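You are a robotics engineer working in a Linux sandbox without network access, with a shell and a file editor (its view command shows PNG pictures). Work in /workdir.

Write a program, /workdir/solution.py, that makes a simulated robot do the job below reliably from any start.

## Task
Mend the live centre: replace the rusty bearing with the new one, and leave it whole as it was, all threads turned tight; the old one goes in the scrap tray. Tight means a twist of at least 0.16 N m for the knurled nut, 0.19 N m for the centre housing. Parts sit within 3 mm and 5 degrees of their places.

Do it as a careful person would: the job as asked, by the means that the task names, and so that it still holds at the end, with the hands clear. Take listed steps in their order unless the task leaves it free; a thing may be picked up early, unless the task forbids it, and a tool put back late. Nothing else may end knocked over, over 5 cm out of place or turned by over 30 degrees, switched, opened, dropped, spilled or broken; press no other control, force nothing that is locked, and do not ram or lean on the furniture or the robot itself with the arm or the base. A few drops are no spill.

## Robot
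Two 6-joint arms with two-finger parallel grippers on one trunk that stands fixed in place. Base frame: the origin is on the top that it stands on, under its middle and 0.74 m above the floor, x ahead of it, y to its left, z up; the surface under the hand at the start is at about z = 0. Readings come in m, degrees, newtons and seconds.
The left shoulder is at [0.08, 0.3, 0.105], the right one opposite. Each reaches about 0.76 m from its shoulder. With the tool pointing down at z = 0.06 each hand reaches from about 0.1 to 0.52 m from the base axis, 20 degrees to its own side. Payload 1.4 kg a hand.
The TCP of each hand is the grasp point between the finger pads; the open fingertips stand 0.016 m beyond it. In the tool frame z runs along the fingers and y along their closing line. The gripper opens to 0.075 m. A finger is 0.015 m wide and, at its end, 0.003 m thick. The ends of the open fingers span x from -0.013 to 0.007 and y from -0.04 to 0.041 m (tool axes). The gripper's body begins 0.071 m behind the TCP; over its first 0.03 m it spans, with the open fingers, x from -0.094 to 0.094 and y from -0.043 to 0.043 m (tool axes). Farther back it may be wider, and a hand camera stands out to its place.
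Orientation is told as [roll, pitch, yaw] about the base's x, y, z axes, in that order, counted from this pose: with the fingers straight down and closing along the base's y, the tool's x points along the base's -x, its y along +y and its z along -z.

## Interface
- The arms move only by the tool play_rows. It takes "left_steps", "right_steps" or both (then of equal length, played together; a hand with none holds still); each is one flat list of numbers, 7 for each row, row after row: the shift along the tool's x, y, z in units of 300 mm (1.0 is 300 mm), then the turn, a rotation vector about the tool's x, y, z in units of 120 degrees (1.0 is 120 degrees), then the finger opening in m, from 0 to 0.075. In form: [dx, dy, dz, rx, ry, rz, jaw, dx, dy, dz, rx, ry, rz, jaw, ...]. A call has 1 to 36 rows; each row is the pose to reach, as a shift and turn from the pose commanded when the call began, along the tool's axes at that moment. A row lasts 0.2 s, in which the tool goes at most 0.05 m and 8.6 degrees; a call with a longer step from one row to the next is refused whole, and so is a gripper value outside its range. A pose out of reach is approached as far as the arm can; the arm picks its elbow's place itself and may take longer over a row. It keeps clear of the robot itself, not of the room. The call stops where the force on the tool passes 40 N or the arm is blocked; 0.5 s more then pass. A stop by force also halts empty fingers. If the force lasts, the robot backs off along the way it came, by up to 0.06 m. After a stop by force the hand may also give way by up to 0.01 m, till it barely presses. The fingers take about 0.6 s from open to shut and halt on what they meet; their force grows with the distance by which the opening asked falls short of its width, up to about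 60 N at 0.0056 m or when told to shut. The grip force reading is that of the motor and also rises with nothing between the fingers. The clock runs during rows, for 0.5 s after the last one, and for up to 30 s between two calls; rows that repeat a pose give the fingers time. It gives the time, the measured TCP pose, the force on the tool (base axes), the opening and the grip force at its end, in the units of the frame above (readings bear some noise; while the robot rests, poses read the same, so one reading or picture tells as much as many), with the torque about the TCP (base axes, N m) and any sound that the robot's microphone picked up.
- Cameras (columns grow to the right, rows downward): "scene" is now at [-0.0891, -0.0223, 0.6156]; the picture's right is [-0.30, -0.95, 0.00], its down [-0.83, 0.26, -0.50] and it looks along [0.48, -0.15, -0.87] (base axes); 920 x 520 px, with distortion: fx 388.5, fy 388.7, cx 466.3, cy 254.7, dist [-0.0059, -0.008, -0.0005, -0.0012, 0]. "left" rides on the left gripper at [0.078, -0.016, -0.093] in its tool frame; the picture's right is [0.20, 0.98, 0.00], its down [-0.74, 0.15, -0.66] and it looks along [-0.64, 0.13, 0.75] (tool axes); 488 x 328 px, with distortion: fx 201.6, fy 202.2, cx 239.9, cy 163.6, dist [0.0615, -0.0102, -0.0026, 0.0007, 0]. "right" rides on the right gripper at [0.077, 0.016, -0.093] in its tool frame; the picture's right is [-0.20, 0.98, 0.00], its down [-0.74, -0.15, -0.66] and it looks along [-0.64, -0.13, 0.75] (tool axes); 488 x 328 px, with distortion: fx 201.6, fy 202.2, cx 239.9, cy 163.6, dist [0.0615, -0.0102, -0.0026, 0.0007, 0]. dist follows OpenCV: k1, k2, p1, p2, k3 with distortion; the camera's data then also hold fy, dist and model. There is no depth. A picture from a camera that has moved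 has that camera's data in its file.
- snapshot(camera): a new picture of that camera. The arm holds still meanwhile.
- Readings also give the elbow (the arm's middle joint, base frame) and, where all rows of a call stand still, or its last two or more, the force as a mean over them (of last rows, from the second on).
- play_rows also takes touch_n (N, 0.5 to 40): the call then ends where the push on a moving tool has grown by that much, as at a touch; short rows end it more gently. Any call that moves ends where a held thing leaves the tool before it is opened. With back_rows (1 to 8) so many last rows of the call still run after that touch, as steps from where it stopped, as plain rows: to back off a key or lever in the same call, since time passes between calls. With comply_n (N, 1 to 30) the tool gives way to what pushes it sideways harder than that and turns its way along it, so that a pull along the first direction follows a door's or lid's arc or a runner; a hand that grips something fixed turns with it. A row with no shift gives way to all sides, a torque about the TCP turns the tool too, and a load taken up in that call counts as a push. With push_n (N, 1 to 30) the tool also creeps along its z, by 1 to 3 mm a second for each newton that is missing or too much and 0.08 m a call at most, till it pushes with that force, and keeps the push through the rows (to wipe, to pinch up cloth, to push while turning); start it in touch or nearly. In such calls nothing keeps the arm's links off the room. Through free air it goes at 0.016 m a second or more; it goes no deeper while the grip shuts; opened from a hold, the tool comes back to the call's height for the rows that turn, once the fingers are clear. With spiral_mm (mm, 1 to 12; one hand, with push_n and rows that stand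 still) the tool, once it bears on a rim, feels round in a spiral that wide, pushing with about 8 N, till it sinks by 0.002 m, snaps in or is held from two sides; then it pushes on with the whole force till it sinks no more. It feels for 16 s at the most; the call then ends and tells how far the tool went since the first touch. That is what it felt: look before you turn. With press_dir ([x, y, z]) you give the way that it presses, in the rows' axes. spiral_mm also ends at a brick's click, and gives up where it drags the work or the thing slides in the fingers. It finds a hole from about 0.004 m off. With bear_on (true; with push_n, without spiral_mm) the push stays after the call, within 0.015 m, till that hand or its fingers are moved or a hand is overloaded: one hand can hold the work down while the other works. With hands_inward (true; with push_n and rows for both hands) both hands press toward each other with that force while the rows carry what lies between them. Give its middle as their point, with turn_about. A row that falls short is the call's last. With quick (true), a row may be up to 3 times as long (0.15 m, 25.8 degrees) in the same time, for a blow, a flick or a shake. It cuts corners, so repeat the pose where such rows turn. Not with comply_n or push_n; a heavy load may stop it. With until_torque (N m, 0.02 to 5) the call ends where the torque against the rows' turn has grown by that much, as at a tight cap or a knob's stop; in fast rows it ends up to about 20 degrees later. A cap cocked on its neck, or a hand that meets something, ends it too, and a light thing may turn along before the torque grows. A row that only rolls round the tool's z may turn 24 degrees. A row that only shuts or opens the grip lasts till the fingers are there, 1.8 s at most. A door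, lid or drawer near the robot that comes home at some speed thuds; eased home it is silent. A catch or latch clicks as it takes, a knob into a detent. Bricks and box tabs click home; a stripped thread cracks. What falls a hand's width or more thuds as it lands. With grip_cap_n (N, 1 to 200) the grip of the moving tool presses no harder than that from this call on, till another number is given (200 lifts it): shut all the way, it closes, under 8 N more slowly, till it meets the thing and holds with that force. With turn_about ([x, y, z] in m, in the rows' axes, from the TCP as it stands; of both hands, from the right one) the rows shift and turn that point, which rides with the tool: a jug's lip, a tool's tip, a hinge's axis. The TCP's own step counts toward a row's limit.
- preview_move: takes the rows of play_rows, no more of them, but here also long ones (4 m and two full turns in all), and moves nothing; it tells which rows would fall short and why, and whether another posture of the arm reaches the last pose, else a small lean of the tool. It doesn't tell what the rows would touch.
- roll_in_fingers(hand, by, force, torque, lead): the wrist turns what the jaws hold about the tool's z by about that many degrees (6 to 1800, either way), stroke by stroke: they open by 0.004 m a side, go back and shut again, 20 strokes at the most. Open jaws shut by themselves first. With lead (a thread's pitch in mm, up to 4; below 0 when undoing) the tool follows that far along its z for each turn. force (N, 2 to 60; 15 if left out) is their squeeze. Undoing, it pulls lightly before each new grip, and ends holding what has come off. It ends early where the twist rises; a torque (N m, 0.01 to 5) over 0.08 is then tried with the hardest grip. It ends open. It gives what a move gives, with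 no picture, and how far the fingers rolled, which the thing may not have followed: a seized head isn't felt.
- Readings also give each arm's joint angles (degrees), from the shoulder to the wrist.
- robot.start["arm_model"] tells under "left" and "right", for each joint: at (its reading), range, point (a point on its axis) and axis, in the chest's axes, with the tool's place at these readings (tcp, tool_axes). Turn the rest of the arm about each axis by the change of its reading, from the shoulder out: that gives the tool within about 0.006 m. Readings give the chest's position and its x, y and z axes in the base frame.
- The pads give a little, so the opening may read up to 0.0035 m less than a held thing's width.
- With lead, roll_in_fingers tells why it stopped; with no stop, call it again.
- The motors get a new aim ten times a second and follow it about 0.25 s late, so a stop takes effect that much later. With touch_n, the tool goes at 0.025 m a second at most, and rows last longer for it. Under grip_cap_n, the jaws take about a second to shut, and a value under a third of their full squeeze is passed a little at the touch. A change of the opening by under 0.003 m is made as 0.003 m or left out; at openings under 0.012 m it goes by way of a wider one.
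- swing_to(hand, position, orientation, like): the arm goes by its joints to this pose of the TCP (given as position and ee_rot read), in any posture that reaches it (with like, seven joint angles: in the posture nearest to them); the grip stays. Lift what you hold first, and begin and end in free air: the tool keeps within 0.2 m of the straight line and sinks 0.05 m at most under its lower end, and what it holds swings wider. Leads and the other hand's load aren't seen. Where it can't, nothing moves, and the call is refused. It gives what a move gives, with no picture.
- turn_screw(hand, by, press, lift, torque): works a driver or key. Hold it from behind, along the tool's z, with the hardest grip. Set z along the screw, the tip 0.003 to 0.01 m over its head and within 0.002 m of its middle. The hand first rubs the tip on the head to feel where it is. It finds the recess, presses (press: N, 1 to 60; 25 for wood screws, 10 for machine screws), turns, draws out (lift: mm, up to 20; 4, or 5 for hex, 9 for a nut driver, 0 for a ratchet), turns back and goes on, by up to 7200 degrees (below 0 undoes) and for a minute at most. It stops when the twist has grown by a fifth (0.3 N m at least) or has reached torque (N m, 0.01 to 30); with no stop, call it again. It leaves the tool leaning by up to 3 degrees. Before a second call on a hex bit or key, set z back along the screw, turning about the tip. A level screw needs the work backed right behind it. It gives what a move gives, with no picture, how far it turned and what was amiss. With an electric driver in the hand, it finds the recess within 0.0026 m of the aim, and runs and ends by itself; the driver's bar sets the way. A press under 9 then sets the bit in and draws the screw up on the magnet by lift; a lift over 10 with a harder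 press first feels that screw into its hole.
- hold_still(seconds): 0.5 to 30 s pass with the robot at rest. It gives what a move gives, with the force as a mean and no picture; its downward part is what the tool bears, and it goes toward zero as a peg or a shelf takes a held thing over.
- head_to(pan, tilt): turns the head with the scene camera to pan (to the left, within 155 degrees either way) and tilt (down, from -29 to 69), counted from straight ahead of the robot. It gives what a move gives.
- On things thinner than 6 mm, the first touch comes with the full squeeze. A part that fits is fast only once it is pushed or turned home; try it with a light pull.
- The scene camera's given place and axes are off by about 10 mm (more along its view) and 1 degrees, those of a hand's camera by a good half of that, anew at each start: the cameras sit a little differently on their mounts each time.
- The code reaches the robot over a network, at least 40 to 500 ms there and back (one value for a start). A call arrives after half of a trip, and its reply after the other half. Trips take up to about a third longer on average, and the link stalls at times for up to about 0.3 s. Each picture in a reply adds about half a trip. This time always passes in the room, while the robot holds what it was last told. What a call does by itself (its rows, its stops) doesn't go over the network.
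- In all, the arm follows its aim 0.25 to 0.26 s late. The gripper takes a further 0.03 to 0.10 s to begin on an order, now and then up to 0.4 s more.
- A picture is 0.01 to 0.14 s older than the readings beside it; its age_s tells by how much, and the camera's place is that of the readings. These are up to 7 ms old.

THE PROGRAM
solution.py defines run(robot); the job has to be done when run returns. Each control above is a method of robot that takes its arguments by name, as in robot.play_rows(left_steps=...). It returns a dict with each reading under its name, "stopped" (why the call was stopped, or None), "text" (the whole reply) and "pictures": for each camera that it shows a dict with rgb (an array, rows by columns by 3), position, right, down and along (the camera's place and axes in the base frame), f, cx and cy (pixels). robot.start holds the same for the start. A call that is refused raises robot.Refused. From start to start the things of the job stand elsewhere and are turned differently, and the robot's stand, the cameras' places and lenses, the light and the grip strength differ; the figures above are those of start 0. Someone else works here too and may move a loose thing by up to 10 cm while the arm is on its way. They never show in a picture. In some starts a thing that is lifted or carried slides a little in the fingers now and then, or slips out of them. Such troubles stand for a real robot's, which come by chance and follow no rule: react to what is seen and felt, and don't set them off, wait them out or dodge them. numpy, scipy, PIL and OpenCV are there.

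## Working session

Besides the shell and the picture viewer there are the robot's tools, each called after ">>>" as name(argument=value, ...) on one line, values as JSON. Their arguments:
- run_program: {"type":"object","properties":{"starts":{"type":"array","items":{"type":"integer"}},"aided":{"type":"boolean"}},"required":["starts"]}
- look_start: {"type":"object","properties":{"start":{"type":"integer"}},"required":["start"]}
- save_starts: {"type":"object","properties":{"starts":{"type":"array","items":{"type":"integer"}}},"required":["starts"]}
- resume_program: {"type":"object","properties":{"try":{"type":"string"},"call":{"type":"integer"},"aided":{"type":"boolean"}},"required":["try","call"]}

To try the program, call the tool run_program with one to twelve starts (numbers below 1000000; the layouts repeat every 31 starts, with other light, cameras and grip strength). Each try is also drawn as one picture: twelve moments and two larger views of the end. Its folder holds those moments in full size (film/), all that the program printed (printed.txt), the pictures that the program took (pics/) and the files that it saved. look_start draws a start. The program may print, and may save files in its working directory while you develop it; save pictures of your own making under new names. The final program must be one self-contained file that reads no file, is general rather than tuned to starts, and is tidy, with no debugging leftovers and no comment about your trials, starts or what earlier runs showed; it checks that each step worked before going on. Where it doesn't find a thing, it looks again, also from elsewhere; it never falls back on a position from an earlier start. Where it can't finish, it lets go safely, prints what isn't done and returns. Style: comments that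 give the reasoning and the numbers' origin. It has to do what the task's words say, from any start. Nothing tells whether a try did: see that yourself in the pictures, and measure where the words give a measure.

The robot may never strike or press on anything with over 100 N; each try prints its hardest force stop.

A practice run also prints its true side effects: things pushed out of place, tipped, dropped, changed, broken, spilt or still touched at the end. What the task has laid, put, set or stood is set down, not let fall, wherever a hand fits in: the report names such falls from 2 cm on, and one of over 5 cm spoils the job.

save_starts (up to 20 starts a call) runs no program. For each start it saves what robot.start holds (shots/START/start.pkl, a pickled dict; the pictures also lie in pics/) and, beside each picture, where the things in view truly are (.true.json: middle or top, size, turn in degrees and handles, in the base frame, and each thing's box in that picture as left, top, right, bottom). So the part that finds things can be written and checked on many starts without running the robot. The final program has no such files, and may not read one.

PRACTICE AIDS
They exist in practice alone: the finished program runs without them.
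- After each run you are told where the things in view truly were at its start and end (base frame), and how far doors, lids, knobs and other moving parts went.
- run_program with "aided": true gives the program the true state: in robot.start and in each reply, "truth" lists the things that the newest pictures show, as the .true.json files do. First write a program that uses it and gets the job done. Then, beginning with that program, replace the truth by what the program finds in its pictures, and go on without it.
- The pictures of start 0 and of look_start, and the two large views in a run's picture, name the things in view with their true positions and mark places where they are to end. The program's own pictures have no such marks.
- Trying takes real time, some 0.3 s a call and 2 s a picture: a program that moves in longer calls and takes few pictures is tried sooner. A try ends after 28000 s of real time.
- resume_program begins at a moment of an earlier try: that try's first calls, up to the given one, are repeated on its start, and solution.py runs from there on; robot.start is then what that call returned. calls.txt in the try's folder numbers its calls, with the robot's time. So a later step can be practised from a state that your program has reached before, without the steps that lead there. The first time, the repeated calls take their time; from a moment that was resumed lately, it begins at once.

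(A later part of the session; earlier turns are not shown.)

```bash
cd /workdir; ls runs | tail -20; grep -h "RESULT\|HARD\|TROUBLE" runs/048_start*/out.txt | head -150
```

```text
045_start111
045_start112
045_start113
045_start114
045_start115
045_start72
046_start16
046_start2
047_start106
047_start113
047_start2
047_start72
048_start106
048_start111
048_start113
048_start114
048_start2
048_start35
048_start61
048_start72
RESULT housing tilt 0.0 short of the start by 0.0
RESULT housing tilt 0.0 short of the start by 0.0
RESULT housing tilt 0.0 short of the start by 0.0
RESULT housing tilt 0.0 short of the start by 0.0
RESULT housing tilt 0.0 short of the start by 1.0
RESULT housing tilt 0.0 short of the start by 0.0
HARD housing 0.47 0.0
RESULT nut tilt 0.0 short of the start by 0.0
PRINT TROUBLE the fingers lost it in turning
RESULT nut tilt 0.0 short of the start by 2.0
RESULT nut tilt 0.0 short of the start by 0.0
RESULT nut tilt 0.0 short of the start by 0.0
RESULT nut tilt 0.0 short of the start by 0.0
RESULT nut tilt 0.0 short of the start by 0.0
HARD nut 0.69 0.0
RESULT housing tilt 0.0 short of the start by 0.0
RESULT housing tilt 0.0 short of the start by 0.0
RESULT housing tilt 0.0 short of the start by 1.0
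RESULT housing tilt 0.0 short of the start by 0.0
RESULT housing tilt 0.0 short of the start by 1.0
RESULT housing tilt 0.0 short of the start by 0.0
HARD housing 0.53 0.0
PRINT TROUBLE it turns without getting tight
RESULT nut tilt 0.0 short of the start by 0.0
RESULT nut tilt 0.0 short of the start by 0.0
RESULT nut tilt 0.0 short of the start by 0.0
RESULT nut tilt 0.0 short of the start by 0.0
RESULT nut tilt 0.0 short of the start by 0.0
RESULT nut tilt 0.0 short of the start by 0.0
HARD nut 0.6 0.0
RESULT housing tilt 0.0 short of the start by 0.0
RESULT housing tilt 0.0 short of the start by 0.0
RESULT housing tilt 0.0 short of the start by 0.0
RESULT housing tilt 0.0 short of the start by 0.0
RESULT housing tilt 0.0 short of the start by 3.0
RESULT housing tilt 0.0 short of the start by 0.0
HARD housing 0.38 0.0
RESULT nut tilt 0.0 short of the start by 0.0
RESULT nut tilt 0.0 short of the start by 0.0
RESULT nut tilt 0.0 short of the start by 0.0
RESULT nut tilt 0.0 short of the start by 0.0
RESULT nut tilt 0.0 short of the start by 0.0
RESULT nut tilt 0.0 short of the start by 0.0
HARD nut 0.98 0.0
RESULT housing tilt 0.0 short of the start by 0.0
RESULT housing tilt 0.0 short of the start by 0.0
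RESULT housing tilt 0.0 short of the start by 0.0
RESULT housing tilt 0.0 short of the start by 0.0
RESULT housing tilt 0.0 short of the start by 0.0
RESULT housing tilt 0.0 short of the start by 0.0
HARD housing 0.32 0.0
RESULT nut tilt 0.0 short of the start by 0.0
RESULT nut tilt 0.0 short of the start by 0.0
RESULT nut tilt 0.0 short of the start by 0.0
RESULT nut tilt 0.0 short of the start by 0.0
RESULT nut tilt 0.0 short of the start by 0.0
RESULT nut tilt 0.0 short of the start by 0.0
HARD nut 0.37 0.0
RESULT housing tilt 0.0 short of the start by 0.0
RESULT housing tilt 0.0 short of the start by 0.0
RESULT housing tilt 0.0 short of the start by 0.0
RESULT housing tilt 0.0 short of the start by 0.0
RESULT housing tilt 0.0 short of the start by 0.0
RESULT housing tilt 0.0 short of the start by 0.0
HARD housing 0.55 0.0
RESULT nut tilt 0.0 short of the start by 0.0
RESULT nut tilt 0.0 short of the start by 0.0
RESULT nut tilt 0.0 short of the start by 0.0
RESULT nut tilt 0.0 short of the start by 0.0
RESULT nut tilt 0.0 short of the start by 0.0
RESULT nut tilt 0.0 short of the start by 0.0
HARD nut 0.57 0.0
RESULT housing tilt 8.0 short of the start by 0.0
RESULT housing tilt 8.0 short of the start by 0.0
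RESULT housing tilt 8.0 short of the start by 0.0
RESULT housing tilt 8.0 short of the start by 0.0
RESULT housing tilt 8.0 short of the start by 0.0
RESULT housing tilt 8.0 short of the start by 0.0
HARD housing 0.54 0.0
RESULT nut tilt 0.0 short of the start by 0.0
RESULT nut tilt 0.0 short of the start by 1.0
RESULT nut tilt 0.0 short of the start by 0.0
RESULT nut tilt 0.0 short of the start by 0.0
RESULT nut tilt 0.0 short of the start by 0.0
PRINT TROUBLE the fingers lost it in turning
RESULT nut tilt 0.0 short of the start by 7.0
HARD nut 0.46 0.0
RESULT housing tilt 8.0 short of the start by 0.0
RESULT housing tilt 8.0 short of the start by 1.0
RESULT housing tilt 8.0 short of the start by 0.0
RESULT housing tilt 8.0 short of the start by 0.0
RESULT housing tilt 8.0 short of the start by 0.0
RESULT housing tilt 8.0 short of the start by 0.0
HARD housing 0.52 0.0
RESULT nut tilt 0.0 short of the start by 0.0
RESULT nut tilt 0.0 short of the start by 0.0
RESULT nut tilt 0.0 short of the start by 0.0
RESULT nut tilt 0.0 short of the start by 0.0
RESULT nut tilt 0.0 short of the start by 0.0
RESULT nut tilt 0.0 short of the start by 0.0
HARD nut 0.87 0.0
RESULT housing tilt 16.0 short of the start by 0.0
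RESULT housing tilt 16.0 short of the start by 0.0
RESULT housing tilt 16.0 short of the start by 0.0
RESULT housing tilt 16.0 short of the start by 0.0
RESULT housing tilt 16.0 short of the start by 0.0
RESULT housing tilt 16.0 short of the start by 0.0
HARD housing 0.21 0.0
RESULT nut tilt 5.0 short of the start by 0.0
PRINT TROUBLE the fingers lost it in turning
RESULT nut tilt 5.0 short of the start by 1.0
RESULT nut tilt 5.0 short of the start by 0.0
RESULT nut tilt 5.0 short of the start by 0.0
RESULT nut tilt 5.0 short of the start by 0.0
RESULT nut tilt 5.0 short of the start by 0.0
HARD nut 0.75 0.0
```

```bash
cd /workdir; wc -l dev/src/*.py; cat dev/src/g_job.py
```

```text
   160 dev/src/a_geometry.py
   239 dev/src/b_arm.py
   158 dev/src/c_space.py
   247 dev/src/d_vision.py
   244 dev/src/e_things.py
   422 dev/src/f_bench.py
   641 dev/src/g_job.py
  2111 total
from f_bench import *


# ---------------------------------------------------------------- the job

RING_GRIP, HARD_GRIP = 35, 200              # N; 200 lifts the cap
HOUSING_TILT = 35                           # only tilted so far can the hand lift it over the nut
SHANK_HOLD = 0.119                          # the TCP over the housing's rim, when carrying it
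SHANK_END = 0.138                           # and when standing it up
TIGHT = 0.26                                # N m: a third more than the 0.19 that is asked
# Over a thread's last 25 degrees the twist climbs to about 0.38 N m, and there the part seats.  The grip
# is set to slip a little above that, so that no thread can strip.  The pads' friction is about 0.38,
# so a grip of F slips at a twist of 0.38 F times the part's width.
SLIP_TWIST = 0.48


class Job(Bench):

    def __init__(self, robot):
        super().__init__(robot)
        self.steps = [*((part, self.park) for part in (self.housing, self.nut, *self.rings)), (self.rusty, self.scrap),
                      *((part, self.mount) for part in (self.new, *self.rings[::-1], self.nut, self.housing))]

    def mend(self):
        self.map_table()
        self.calibrate(self.arm)
        while self.steps:
            self.carry(*self.steps[0])
            del self.steps[0]
        self.stow(*self.arms)

    def calibrate(self, arm):
        """The first look at the fixture is from beside it, as the hand may still be 2 cm off."""
        foot, ahead = self.on_axis(PLATE_TOP), np.array([-0.065, 0, 0.175])
        for yaws in (np.arange(-90, 91, 10), np.arange(30, 111, 10), np.arange(-110, -29, 10)):
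            try:
                self.go(arm, placing(foot, ahead, *self.stance(arm, [foot], ahead, tilts=(10, 0, 20, 30), yaws=yaws, give=15)), rest=1)
                if arm.camera_share < 0.85:     # the fingers stood before something dark at the start
                    self.find_camera(arm, self.snap(arm.side))
                return self.sight_fixture(arm)
            except Trouble as trouble:
                print(f"Looking again: {trouble}.")
        raise Trouble("the hand camera does not find the fixture")

    def carry(self, part, put):
        """Takes a part from wherever it is and puts it; after any mishap it starts from what it finds."""
        mishap = False
        self.watch()
        for _ in range(30):
            say(f"=== {part.name}: {put.__name__}")  #DEV
            for arm in self.arms:
                arm.span = arm.SPAN if part.spot is None else part.gape
            try:
                if mishap:
                    mishap = False
                    self.recover()
                    self.watch()
                arm = self.scrapper() if put == self.scrap else self.arm
                if put == self.mount and part.mounted and part.sure:
                    return self.tighten(part) if part.turns else None
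                if arm.held is part:
                    put(arm, part)
                    if put != self.mount:
                        return
                elif self.other(arm).held is part:
                    self.park(self.other(arm), part, arm)
                elif part.mounted:
                    self.take_off(part)
                elif part.spot is None:
                    self.find(part)
                elif part is self.housing and part.axis is None:
                    self.take_up_housing(arm, part)
                else:
                    self.take_up(arm, part)
            except (Trouble, self.robot.Refused) as trouble:
                print(f"{part.name.capitalize()}: {trouble}; trying again.")
                mishap = True
                if isinstance(trouble, Missed) or part.spot is not None:    # missed twice, it is not on the shaft
                    part.mounted, part.sure = part.mounted and part.sure, False
                if isinstance(trouble, Cramped) and part.spot is not None:  # it may only have seemed to be there
                    part.lose()
        raise Trouble(f"the {part.name} would not go where it belongs")

    def reaches(self, arm, point, without, tilts=TILTS[:5]):
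        """The room that the hand has at this point of the table; as a rule, a nearly upright hand."""
        points = point[..., None, :] + np.outer([0.002, 0.04], UP)
        return stances(arm, points, TIPS_POINT, self.blocks(arm, without), tilts=tilts)[..., 2]

    def scrapper(self):
        if self.tray is None:
            return self.arm
        return max((self.arm, self.helper), key=lambda arm: min(self.reaches(arm, self.tray[:3] + 0.07 * UP, ["tray"]), 0.02))

    def recover(self):
        """Takes stock after a mishap, and draws the hands up and out of the work."""
        for arm in (a for a in self.arms if a not in self.stowed):
            arm.whim = RANDOM.uniform(-35, 35)      # the next try is not to be the same as this one
            part = arm.held
            over_shaft = arm.at_shaft if part else norm(arm.pose[:2] - self.fixture[:2]) < 0.025
            if part and not arm.has(part, slid=True):
                arm.held, part.sure = None, False
                if over_shaft:
                    part.fall_on_shaft()
                elif part is self.housing:  # it may still stand there, in the hand's way
                    part.spot = arm.pose[:3] * [1, 1, 0]
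            elif part:
                self.sight_held(arm, self.look(arm))
                if over_shaft and arm.held_at[2] < SHAFT_TOP + 0.008:   # not clear of it: back down it goes
                    self.slide_down(arm, part, arm.pose)
                    arm.held = None
                    part.fall_on_shaft()
            if arm.held:
                rise = 0 if over_shaft else 0.04 - arm.held_at[2]
            else:
                housing = self.place_of(self.housing)
                round_housing = housing is not None and norm(arm.pose[:2] - housing[:2]) < 0.04
                arm.grip(max(arm.jaw, 0.055 if over_shaft or round_housing else 0 if arm.jaw else min(arm.opening + 0.012, 0.075)), load=0)
                rise = (0.19 if housing is None else housing[2] + 0.19 if round_housing else 0.16 if over_shaft else 0.06) - arm.pose[2]
            if rise > 0.003:
                arm.line(moved(arm.pose, rise * UP), rest=1)

    # -- on the table

    def take_up(self, wanted, part):
        """Goes for a loose part with the wanted arm, or with the other if that gets at it much better."""
        def access(arm):
            upright, anyhow = (self.reaches(arm, part.spot, [part, "plate"], tilts) - 0.006 * (arm is not wanted) for tilts in (TILTS[:5], TILTS))
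            return max(min(upright, 0.008), min(anyhow, 0.004))

        arm = max((wanted, self.other(wanted)), key=access)
        if not arm.calibrated:
            with suppress(Trouble):         # the look at the part makes up for most of the arm's error
                self.calibrate(arm)
        if part is self.housing:
            self.stand_up(arm, part)
        elif part.axis is not None:
            self.lay_flat(arm, part)
        else:
            self.take_up_ring(arm, part)

    def take_up_ring(self, arm, part):
        tilts = np.add(TILTS, self.least_tilt() if arm is self.arm else 0)
        yaw, tilt, room = stances(arm, part.spot + np.outer([0.002, 0.03], UP), TIPS_POINT, self.blocks(arm, [part]), tilts, face=UP)
        say(f"  stance yaw_rel {wrap(yaw-arm.bearing_to(part.spot)):.0f} tilt {tilt:.0f} room {room*1000:.0f}")  #DEV
        if room < 0.005:                    # about what the hand may be off
            return self.draw_out(arm, part)
        if not self.look_from(arm, part, placing(part.spot + 0.03 * UP, TIPS_POINT, yaw, tilt)):
            return
        # The fingertips go down onto the table, so that they take the ring by its whole height.
        corner = TIP_HALF * abs(sind(tilt))
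        low = placing(part.spot + corner * UP, TIPS_POINT, yaw, tilt)
        arm.settle(moved(low, 0.008 * UP), within=0.0025)
        if arm.touch_down(low) > 0.007:
            raise Trouble("a finger came down on something")
        touched = arm.aim is not None       # else the robot stopped it short
        table = apply(arm.tool, TIPS_POINT[None])[0, 2] - 0.002 - corner
        self.take(arm, part, np.r_[part.spot[:2], table] if touched else part.spot)
        self.sight_taken(arm, 0.0004 if touched else 0.002)
        arm.line(moved(arm.pose, 0.03 * UP))
        self.check_hold(arm)

    def look_from(self, arm, part, pose):
        """Goes over a loose part with the fingers ready for it; tells whether it lies as was thought."""
        self.go(arm, pose, jaw=arm.span, rest=1)
        return self.sight_loose(arm, part)

    def sight_loose(self, arm, part):
        """Finds a part under the hand; tells whether it is near enough to take from here."""
        view, spot, axis, pivot = self.look(arm), part.spot, part.axis, frame(0.7 * part.height * UP)

        def place(values):                  # the hand's slant is known to a degree, so the part seems to lean about where it is taken
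            return inverse(view.frame) @ pivot @ nudge(values @ np.eye(5, 6)) @ inverse(pivot)

        seen = match(view, part.shape(), place, [*spot[:2], 0, 0, 0], [0.007, 0.007, 0.0015, 0.015, 0.015], tries=1200)
        say("  loose", part.name, seen, "off", (seen.values[:3] - spot) * 1000, tint_of(view, part.shape(), place(seen.values)))  #DEV
        near = spot * [1, 1, 0] + lattice(*[np.linspace(-0.015, 0.015, 11)] * 2, [0])
        if not (self.judge(part, view, seen, near, SURE_TUMBLED if axis is None else SURE) or self.spy(part, view)):
            part.lose()
            return False
        return norm(part.spot[:2] - spot[:2]) < 0.012 and (part.axis is None) == (axis is None)

    def find(self, part):
        """Searches the table for a part; if it is not there, it may have fallen onto the shaft."""
        try:
            self.search(lambda view: self.spy(part, view), part.name, self.arm.pose, 0.25 if part is self.housing else 0.16)
        except Trouble:
            part.fall_on_shaft()
            raise

    def draw_out(self, arm, part):
        """Hooks a corner of the shut fingertips into a ring that lies too close to something, and draws it clear."""
        shifts, arm.span = circle(0.04, 0, 12), 0.0
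        ways = part.spot + shifts[:, None] * np.array([[0.2], [0.5], [1]]) + 0.001 * UP
        room = distances(ways, self.blocks(arm, [part])).min(-1)
        shift = shifts[np.argmax(room[:, -1] + 2 * room.min(1) + self.reaches(arm, part.spot + shifts, [part]).clip(max=0.015))]
        face = UP if part.axis is None else part.axis
        bore = (part.waist_height(face) + part.waist - 0.003) * UP
        # The lower corner is the hook.  The camera sees past it when the fingers are drawn back along their length.
        hooks = [TIPS_POINT + [side * TIP_HALF, 0, 0] + np.outer([0, 0, 1], [0.004, 0, 0.032]) for side in (-1, 1)]
        (yaw, tilt, room), hook = max(((stances(arm, part.spot + bore + np.outer([0, 1, 0], shift), hook, self.blocks(arm, [part]),
                                                side * np.array([30, 22, 38]), face=face), hook) for side, hook in zip((-1, 1), hooks)), key=lambda way: way[0][2])
        say(f"  hook yaw_rel {wrap(yaw-arm.bearing_to(part.spot)):.0f} tilt {tilt:.0f} room {room*1000:.0f}")  #DEV
        if room < -arm.berth:
            raise Cramped("the hand has no room to get at it")
        if self.look_from(arm, part, placing(part.spot + bore, hook[2], yaw, tilt)):
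            low = placing(part.spot + bore, hook[0], yaw, tilt)
            arm.settle(moved(low, 0.008 * UP))
            arm.touch_down(low, 0.01)
            arm.line(moved(arm.pose, shift - 0.002 * UP), step=0.01)
            arm.line(moved(arm.pose, 0.03 * UP))
            part.spot, part.axis = (part.spot + shift) * [1, 1, 0], None

    def yaws_across(self, arm, part, point):
        """The yaws, counted from the arm's line to that point, at which the fingers close square to a part's axis."""
        yaws = np.arange(-115, 116, 5)
        return yaws[part.askew(arm.bearing_to(point) + yaws) < 0.13]

    def lay_flat(self, arm, part):
        """Takes a ring that leans or stands on its edge across its level diameter, and puts it where it falls flat."""
        def tips(over):
            return part.spot + (max(part.waist_height(part.axis) - 0.006, 0.003) + over) * UP

        # Taken with a tilt, it can be turned farther toward level.
        yaw, tilt, room = stances(arm, np.array([tips(0), tips(0.04)]), TIPS_POINT, self.blocks(arm, [part, "plate"]), (-15, *TILTS),
                                  self.yaws_across(arm, part, part.spot), face=part.axis)
        say(f"  lay flat yaw_rel {wrap(yaw-arm.bearing_to(part.spot)):.0f} tilt {tilt:.0f} room {room*1000:.0f}")  #DEV
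        if room < 0.002:
            return self.draw_out(arm, part)
        if self.look_from(arm, part, placing(tips(0.04), TIPS_POINT, yaw, tilt)) and part.askew(yaw) < 0.35:
            arm.settle(placing(tips(0.02), TIPS_POINT, yaw, tilt), 0.003)
            arm.settle(placing(tips(0), TIPS_POINT, yaw, tilt))
            lean = atand(-about(2, yaw)[:, 0] @ part.axis, part.axis[2])
            R = about(2, yaw) @ about(1, (tilt - lean + 84) % 180 - 84 - tilt)     # either face may count as its top
            self.take(arm, part, part.spot + part.waist_height(part.axis) * UP - part.waist * R[:, 2], R)
            arm.line(moved(arm.pose, 0.04 * UP))
            self.check_hold(arm)
            self.park(arm, part)
            part.sure = False

    def stand_up(self, arm, part):
        """Lifts the lying housing by the end of its shank, so lightly held that it swings upright between the pads."""
        def shank(z):
            return (part.spot + (SHANK_END - part.waist) * part.axis) * [1, 1, 0] + z * UP

        way = [shank(part.radius), shank(SHANK_END + 0.05)]
        yaw, tilt = self.stance(arm, way, TCP, [part], tilts=TILTS[:7], yaws=self.yaws_across(arm, part, way[0]), give=12)
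        if self.look_from(arm, part, np.r_[part.spot + 0.17 * UP, yaw, tilt]) and part.askew(yaw) < 0.25:
            arm.line(np.r_[shank(0.07), yaw, tilt])
            arm.settle(np.r_[shank(part.radius), yaw, tilt])
            arm.grip(0.0, grip_cap_n=30)
            if abs(arm.opening - 2 * part.SHANK) > 0.004:
                raise Missed("the fingers are not round its shank")
            stands = np.r_[shank(SHANK_END), yaw, tilt]
            arm.line(moved(stands, 0.015 * UP), step=0.01, load=part.weight, rest=3)    # hanging free, it comes plumb
            arm.line(moved(stands, 0.004 * UP), step=0.004, load=0, rest=2)
            part.spot, part.axis, part.sure = stands[:3] * [1, 1, 0], None, False
            arm.grip(part.gape)
            arm.line(moved(arm.pose, 0.055 * UP))
< truncated lines 267-371 >
...  if part is self.nut:
            self.wind_off(part)
        else:
            self.lift_off(part, above)
        arm.line(placing(self.seeming_axis(part, SHAFT_TOP + 0.014), arm.grasp[:3, 3], *self.level_pose(arm)[3:]), step=0.015)
        self.check_hold(arm)

    def level_pose(self, arm):
        return np.r_[arm.pose[:4], level_tilt(arm)]

    def lift_off(self, part, above):
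        """Takes a ring, or unscrews and takes the housing, and lifts it a little to feel that it is free."""
        arm, raise_by, misses = self.arm, 0.0, 0
        # A ring that fell may hang anywhere from the shaft's shoulder down.
        hangs = [] if part.sure or part.turns else list(np.arange(SHOULDER, part.seat + part.height - 0.001, -0.015))
        for _ in range(7 + len(hangs)):
            if part.turned < part.turns:
                self.reach_round(part)
                self.unscrew(part, part.turns + 0.25)
                part.turned = part.turns
            at = self.on_axis(hangs[0]) if hangs else self.place_of(part) + raise_by * UP
            if part is self.housing:
                hold = placing(at + SHANK_HOLD * UP, TCP, above[3], HOUSING_TILT)
                arm.grip(0.05)
                arm.line(np.r_[arm.pose[:3], above[3], arm.pose[4]])
            else:                           # the tips stay just clear of the ring below, which may be wider
                hold = placing(at + 0.0025 * UP, TIPS_POINT, *above[3:])
            arm.line(hold, jaw=max(arm.jaw, 0.05), rest=1)
            if part is self.housing:        # tilted so far, the camera looks over the fixture
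                shift = self.sight_mounted(part, self.look(arm))
                part.shift = np.zeros(3) if shift is None else shift
                at, hold = at + part.shift, moved(hold, part.shift)
            else:
                self.sight_fixture(arm)
            arm.settle(hold)
            try:
                self.take(arm, part, at)
            except Trouble as trouble:      # too wide is the ring below, too narrow the bare shaft
                if not hangs:
                    raise_by += -0.002 if isinstance(trouble, Missed) else 0.002
                    misses += isinstance(trouble, Missed)
                if misses == 2:
                    raise
                hangs = hangs[1:]
                arm.grip(0.05)
                continue
            # A thread catches again at the least turn forward, so it is turned back as it is lifted.
            lifted = moved(hold, 0.009 * UP, yaw=15 if part.turns else 0)
            arm.line(lifted, step=0.003, load=part.weight, rest=1)
            self.check_hold(arm)
            if lifted[2] - arm.pose[2] < 0.005:
                return
            arm.held, part.mounted, part.turned = None, True, max(part.turns - 0.5, 0)
            arm.grip(0.05, load=0)
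        raise Trouble("it does not come off")

    def wind_off(self, part):
        """A nut that is let go at the end of its thread may spring off, so its last strokes pull it."""
        arm = self.arm
        self.reach_round(part)
        low, high, tilt = self.unscrew(part, part.turns - 0.45)
        while part.turned < 2 * part.turns:
            self.wind(part, low, tilt)
            at = self.place_of(part)
            self.take(arm, part, at)
            arm.line(moved(arm.pose, 0.008 * UP), step=0.004)
            turned = self.turn(part, high, tilt, 0.008, pace=15, rest=1)
            self.check_hold(arm)
            say("  pulled", (arm.held_at - at) * 1000)  #DEV
            if arm.held_at[2] - at[2] > 0.005 + turned * PITCH / 2:
                return
            arm.held, part.mounted = None, True
            arm.grip(0.05)
        raise Trouble("it does not come off")

    def mount(self, arm, part):
        arm.whim, glanced = 0, np.zeros(3)
        # Where it strikes the shaft's end, the next tries go round about what the camera says, and
        # against the way in which it glanced off.
        for aside in np.r_[np.zeros((2, 3)), circle(0.1 * part.radius, 0, 3), circle(0.18 * part.radius, 0, 5)]:
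            level = self.hover(arm, part)
            if level is None:
                break
            target = self.seeming_axis(part, SHAFT_TOP) + aside - 0.4 * glanced
            arm.plumb(arm.grasp[:3, 3], target, 0.006 if part is self.nut else 0.01)
            self.check_hold(arm)
            glanced = np.clip(arm.held_at - target, -0.004, 0.004) * [1, 1, 0]
            say("  dipped to", (arm.held_at - self.seeming_axis(part, SHAFT_TOP)) * 1000)  #DEV
            if self.start_thread(arm) if part is self.nut else (
                    arm.held_at[2] < target[2] - 0.004 and self.slide_down(arm, part, level)):
                if not part.turns:
                    self.gauge(arm)
                part.mounted, part.turned = True, part.turns
                return self.let_go(arm, 0 if part.turns else SHAFT_TOP + 0.016 + TIP - arm.pose[2])
            print(f"The {part.name} did not go on; trying again.")
            arm.line(moved(level, 0.002 * UP, yaw=10 if part.turns else 0), step=0.012)
            self.check_hold(arm)
        self.park(arm, part)                # it sits badly in the fingers, and is taken afresh

    def hover(self, arm, part):
        """Holds a part 9 mm over the shaft; gives the pose that has it level there, if there is one."""
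        for _ in range(3):
            tilt = level_tilt(arm)
            ends = [self.seeming_axis(part, z) for z in (part.seat + part.turns * PITCH, SHAFT_TOP + 0.009)]
            try:
                level = placing(ends[1], arm.grasp[:3, 3], *self.stance(arm, ends, arm.grasp[:3, 3], ["shaft"], tilts=(tilt,), give=4))
            except Trouble as trouble:
                print(f"Held like this, {trouble}.")
                return None
            dip = atand(0.01, norm(self.fixture[:2] - arm.base))    # the shoulder tips it so far on the way down
            above = placing(ends[1], arm.grasp[:3, 3], level[3], tilt + dip)
            if not arm.at_shaft:
                self.go(arm, moved(above, 0.006 * UP))
            arm.at_shaft = True
            arm.line(above, rest=2)
            self.check_hold(arm)
            self.sight_held(arm, self.look(arm) if part is self.housing else self.sight_fixture(arm))
            off = arm.held_at - ends[1]
            if norm(off[:2]) < 0.005 and abs(off[2]) < 0.0035 and abs(level_tilt(arm) - tilt) < 3:
                break
        return placing(ends[1], arm.grasp[:3, 3], *level[3:])

    def slide_down(self, arm, part, level):
        """Lowers a part that is round the shaft; tells whether it has got to its seat."""
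        def at(z):
            return placing(self.seeming_axis(part, z), arm.grasp[:3, 3], *level[3:])

        def gets_to(z, within):
            """It may catch on an edge, and is then wriggled round."""
            for wriggle in (0.002, 0.0035, 0):
                self.check_hold(arm)
                say(f"  stage {z:.3f} residual {(arm.pose-at(z))[:3]*1000}")  #DEV
                if arm.pose[2] - at(z)[2] < within:
                    return True
                if wriggle:
                    pushing = at(max(arm.held_at[2] - 0.008, z - 0.004))
                    arm.follow([moved(pushing, by) for by in circle(wriggle, 0, 11, 0, 450)] + [pushing, at(z - 0.002)], rest=1)
            return False

        seat = part.seat + part.turns * PITCH
        # Short stages keep the push small if it jams: the arm gives about 1 mm for each newton.
        for z in np.arange(arm.held_at[2] - 0.018, seat + 0.004, -0.02):
            arm.line(at(z), step=0.008, rest=1)
            if not gets_to(z, 0.007):
                return False
        arm.touch_down(at(seat), 0.012)
        return gets_to(seat, 0.005)

    def start_thread(self, arm):
        """Turns the nut forward under the push that it has; if it has caught, a light pull does not lift it."""
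        arm.line(moved(arm.pose, -0.003 * UP, yaw=-45))
        low = arm.pose
        arm.line(moved(low, 0.007 * UP), rest=1)
        self.check_hold(arm)
        say(f"  pull: rose {(arm.pose[2]-low[2])*1000:.1f}")  #DEV
        return arm.pose[2] - low[2] < 0.002

    # -- threads

    def hold_height(self, part):
        """The TCP's height for turning: low on the housing's shank, on nearly all of the nut."""
        return part.seat + np.clip(part.turned, 0, part.turns) * PITCH + (0.114 if part is self.housing else 0.001 + TIP)

    def swing(self, part):
        """The widest clear range of yaw for turning a part, and the tilt for it."""
        arm, yaws, best = self.arm, np.arange(-125, 126, 5), (0, 0, 0, 0)
        heights = self.hold_height(part) + PITCH * (np.array([[0], [part.turns + 1]]) - part.turned)
        # Close to its base the arm cannot hold the hand quite upright; a lean costs less than short strokes.
        for tilt, lean in lattice((0, 8, 16, 24) if part is self.housing else (0, 5, 10), (0.5, 2, 3.5)):
            poses = stack(*self.fixture[:2], heights, arm.bearing_to(self.fixture) + yaws, tilt)
            clear = (clearance(arm, poses, self.blocks(arm, ["shaft"]), lean) > 0.008).all(0)
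            for run in np.split(np.arange(len(yaws)), np.flatnonzero(np.diff(clear)) + 1):
                if clear[run[0]]:
                    low, high = yaws[run[[0, -1]]]
                    best = max(best, (min(high - low, 150) - 2 * tilt - 30 * (lean - 0.5), low, high, tilt))
        say("  swing", np.array(best))  #DEV
        if best[0] < 20:
            raise Trouble("the hand has no room to turn it")
        return best[1:]

    def sweep_to(self, part, yaw, tilt, rise=0.0, pace=23):
        """Rows that turn the hand about the shaft, to a yaw that is counted from the arm's line."""
        here, bearing = self.arm.pose, self.arm.bearing_to(self.fixture)
        there = np.r_[self.on_axis(self.hold_height(part) + rise), bearing + yaw, tilt]
        here[3] = bearing + wrap(here[3] - bearing)
        n = int(norm((there - here)[3:]) / pace + norm((there - here)[:3]) / 0.02) + 1
        return here + np.r_[np.arange(1, n), n - 0.25, n][:, None] / n * (there - here)

    def wind(self, part, yaw, tilt):
        """Opens the fingers and turns them back round the part."""
        arm, rows = self.arm, self.sweep_to(part, yaw, tilt)
        arm.follow(rows, jaw=part.width + 0.018, rest=1)
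        say("  wound off", (arm.pose - rows[-1])[:3] * 1000)  #DEV
        arm.settle(rows[-1], 0.004)

    def turn(self, part, yaw, tilt, rise=0.0, pace=23, **options):
        """Turns the gripped part; gives the turns that the hand made."""
        arm, bearing = self.arm, self.arm.bearing_to(self.fixture)
        first, before = wrap(arm.pose[3] - bearing), part.turned
        part.turned += (yaw - first) / 360
        rows = self.sweep_to(part, yaw, tilt, rise, pace)
        rows[:, :3] = rows[-1, :3]          # on the axis from the first row on
        done = arm.follow(rows, **options)
        turned = wrap(arm.pose[3] - bearing) - first
        part.turned = before + (turned - np.clip(turned, -3, 3)) / 360      # 3 degrees go in wind-up
        say(f"  stroke turned {part.turned:.2f} by {turned:.0f}", arm.stopped)  #DEV
        if not arm.has(part) or not done and "torque" not in arm.stopped:
            raise Trouble("the fingers lost it in turning")
        return part.turned - before

    def stroke(self, part, first, last, tilt, grip, **options):
        """Winds to the first yaw, grips and turns to the last; tells whether the twist stopped it."""
        self.wind(part, first, tilt)
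        self.arm.shut_on(part, grip)
        self.turn(part, last, tilt, **options)
        return "torque" in self.arm.stopped

    def reach_round(self, part):
        """Lowers the open fingers round a threaded part, and looks at the fixture."""
        arm = self.arm
        if norm(arm.pose[:2] - self.fixture[:2]) > 0.02:
            self.go(arm, self.over_shaft(part), jaw=0.055)
        low, high, tilt = self.swing(part)
        yaw = arm.bearing_to(self.fixture) + np.clip(0, low, high)
        arm.line(np.r_[self.on_axis(self.hold_height(part)), yaw, tilt], jaw=max(arm.jaw, 0.05), rest=1)
        self.sight_fixture(arm)

    def unscrew(self, part, until):
        """Undoes a thread up to so many turns; gives the swing."""
        low, high, tilt = self.swing(part)
        while part.turned < until - 0.05:
            self.stroke(part, max(low, high - 360 * (until - part.turned) - 3), high, tilt, HARD_GRIP)
        return low, high, tilt

    def drive_home(self, part, first, tilt, grip):
        """A slow stroke finds where the twist rises; 14 degrees more then seat the part.  Tells whether it is tight."""
        arm = self.arm
        if not self.stroke(part, first, first - 40, tilt, grip, pace=3, until_torque=TIGHT):
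            return False
        self.turn(part, wrap(arm.pose[3] - arm.bearing_to(self.fixture)) - 14, tilt, pace=3, rest=1)
        return arm.twist > TIGHT

    def tighten(self, part):
        """Runs a part down until the twist stops the hand.  A fast stroke overshoots and springs back, so it is not the last."""
        self.reach_round(part)
        arm, (low, high, tilt) = self.arm, self.swing(part)
        grip, tight = SLIP_TWIST / (0.38 * part.width) + 3, False       # the grip comes out 3 N under its cap
        for _ in range(int((part.turned + 2.5) * 360 / (high - low)) + 1):      # a thread may catch late
            tight = (self.stroke(part, high, low, tilt, grip * (1.3 if part.turned < -1 else 1), until_torque=TIGHT)
                     and self.drive_home(part, min((low + high) / 2 + 27, high), tilt, grip))
            if tight:
                break
        twist = arm.twist
        arm.grip(0.05)
        self.reach_round(part)
        if not tight or part.turned > 1.7:  # 2.5 mm short of its seat
            part.turned = part.turned if tight else part.turns
            part.sure = False
            raise Trouble("it sticks on its thread" if tight else "it turns without getting tight")
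        part.turned = 0
        arm.line(np.r_[self.on_axis(0.237 if part is self.housing else 0.158), arm.pose[3:]])
        print(f"The {part.name} is tight: it stood a twist of {twist:.2f} N m.")

    def give_up(self, trouble):
        print(f"Stopped: {trouble}. Not done:", ", ".join(f"{put.__name__} the {part.name}" for part, put in self.steps) or "folding the arms")
        for step in (self.recover, lambda: [self.park(arm, arm.held) for arm in self.arms if arm.held], lambda: self.stow(*self.arms)):
            try:
                step()
            except (Trouble, self.robot.Refused) as further:
                print(f"In letting go: {further}.")


def run(robot):
    job = Job(robot)
    try:
        job.mend()
        print("The live centre is mended.")
    except Exception as trouble:            # whatever went wrong, the hands are to be left empty and clear
        job.give_up(trouble)
```

```bash
cd /workdir; sed -n 262,375p dev/src/g_job.py
```

```text
        yaw, tilt = self.stance(arm, way, DRAWN_BACK, [part], tilts=(HOUSING_TILT,), give=10)
        if not self.look_from(arm, part, placing(way[2], DRAWN_BACK[2], yaw, tilt)):
            return
        part.sure = True
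        for _ in range(2):
            arm.settle(placing(part.spot + SHANK_HOLD * UP, TCP, yaw, tilt))
            if not self.sight_loose(arm, part):
                raise Trouble("it is not between the fingers")
            if norm(arm.pose[:2] - part.spot[:2]) < 0.0025:
                break
        self.take(arm, part, part.spot)
        arm.line(moved(arm.pose, 0.04 * UP), step=0.012, load=part.weight, rest=1)
        self.check_hold(arm)

    def take(self, arm, part, at, R=None):
        """Shuts the fingers on a part that stands at that place, or leans there with these axes."""
        arm.shut_on(part, HARD_GRIP if part is self.housing else RING_GRIP)
        arm.grasp = inverse(arm.tool) @ frame(at, about(2, arm.pose[3]) if R is None else R)
        arm.grasp[1, 3] = 0                 # the fingers centre it
        arm.held, arm.taken, arm.pinch, arm.at_shaft = part, arm.grasp, arm.opening, part.mounted
        part.pick_up()

    def park(self, arm, part, taker=None):
        """Puts a part on the table, where the taker (if it is the other arm) can get at it too."""
        for _ in range(4):
            if part is self.housing:
                spot, tilts = self.housing_spot(arm, level_tilt(arm)), (level_tilt(arm),)
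            else:
                spot = self.ring_spots({arm, taker or arm})[0]
                tilts = [tilt for tilt in (level_tilt(arm), *TILTS) if abs(tilt - level_tilt(arm)) < 51]    # steeper, it stays on its edge
            yaw, tilt = self.stance(arm, spot + np.outer([0.002, 0.06], UP), arm.grasp[:3, 3], tilts=tilts)
            self.go(arm, placing(spot + 0.06 * UP, arm.grasp[:3, 3], yaw, tilt), rest=1)
            view = self.look(arm)
            self.sight_held(arm, view)
            if part is self.housing:
                tilt = level_tilt(arm)
                break
            if self.is_bare(arm, view, spot):
                break
            self.free = self.free[norm(self.free - spot) > 0.04]        # something has been put there
        self.set_down(arm, part, spot, yaw, tilt)

    def scrap(self, arm, part):
        for _ in range(4):
            if self.tray is None:
                self.search(self.spy_tray, "scrap tray", self.fixture)
            floor = self.tray[:3] + TRAY_FLOOR * UP
            yaw, tilt = self.stance(arm, floor + np.outer([0.005, 0.11], UP), arm.grasp[:3, 3], ["tray"], tilts=(level_tilt(arm), *TILTS))
            self.go(arm, placing(floor + 0.11 * UP, arm.grasp[:3, 3], yaw, tilt), rest=1)
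            expected, view = self.tray, self.look(arm)
            if not self.spy_tray(view):
                self.search(self.spy_tray, "scrap tray", expected)
            elif norm(self.tray[:2] - expected[:2]) < 0.02:
                return self.set_down(arm, part, self.tray[:3] + TRAY_FLOOR * UP, yaw, tilt)
        raise Trouble("the tray is not where it seemed to be")

    def set_down(self, arm, part, spot, yaw, tilt):
        askew = part.radius * abs(sind(tilt - level_tilt(arm)))
        low = placing(spot + askew * UP, arm.grasp[:3, 3], yaw, tilt)
        arm.line(moved(low, 0.014 * UP), rest=1)
        if part is self.housing:
            # Pushed down, it would tip with the soft wrist; so the arm only ceases to bear it.  That lowers it by 8 mm.
            arm.line(moved(low, 0.006 * UP), step=0.004, rest=1)
            say("  before unloading", (arm.pose - low)[:3] * 1000)  #DEV
            arm.line(moved(low, 0.004 * UP), load=0, rest=2)
            over = arm.pose[2] - low[2]
            say("  unloaded", (arm.pose - low)[:3] * 1000)  #DEV
        else:
            over = arm.touch_down(low, 0.022)
        self.check_hold(arm)
        if over > (0.014 if part in (self.rusty, self.housing) else 0.009):     # their heights are less well known
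            self.free = self.free[norm(self.free - spot) > 0.04]
            arm.line(moved(arm.pose, 0.03 * UP), load=part.weight)
            raise Trouble("it came down on something")
        part.spot = arm.held_at - askew * UP
        if part is self.rusty:              # fingers that open on the tray's floor would drag it
            arm.line(moved(arm.pose, 0.002 * UP), rest=1)
        self.let_go(arm, part.height + 0.035 - SHANK_HOLD if part is self.housing else 0.035)

    def let_go(self, arm, rise):
        part, arm.held = arm.held, None
        arm.grip(part.width + (0.035 if part is self.housing else 0.014), load=0)
        if rise:
            arm.line(moved(arm.pose, rise * UP))

    # -- on the shaft

    def over_shaft(self, part):
        """The pose from which the fingers go straight down round a part on the shaft."""
        arm = self.arm
        arm.whim = 0                        # the camera is gauged for one view of the shaft
        if part is self.housing:
            heights = part.seat + SHANK_HOLD + np.array([0, 0.1])
            yaw, _ = self.stance(arm, [self.on_axis(z) for z in heights], TCP, ["shaft"], tilts=(HOUSING_TILT,))
            return np.r_[self.on_axis(0.237), yaw, 15]
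        yaw, tilt = self.stance(arm, [self.on_axis(part.seat), self.on_axis(0.135)], TIPS_POINT, ["shaft"], tilts=(self.least_tilt(),), give=5)
        return placing(self.on_axis(0.142), TIPS_POINT, yaw, tilt)

    def take_off(self, part):
        arm, above = self.arm, self.over_shaft(part)
        self.go(arm, above, jaw=0.06 if part is self.housing else 0.05)
        if part is self.nut:
            self.wind_off(part)
        else:
            self.lift_off(part, above)
        arm.line(placing(self.seeming_axis(part, SHAFT_TOP + 0.014), arm.grasp[:3, 3], *self.level_pose(arm)[3:]), step=0.015)
        self.check_hold(arm)

    def level_pose(self, arm):
        return np.r_[arm.pose[:4], level_tilt(arm)]

    def lift_off(self, part, above):
        """Takes a ring, or unscrews and takes the housing, and lifts it a little to feel that it is free."""
        arm, raise_by, misses = self.arm, 0.0, 0
```

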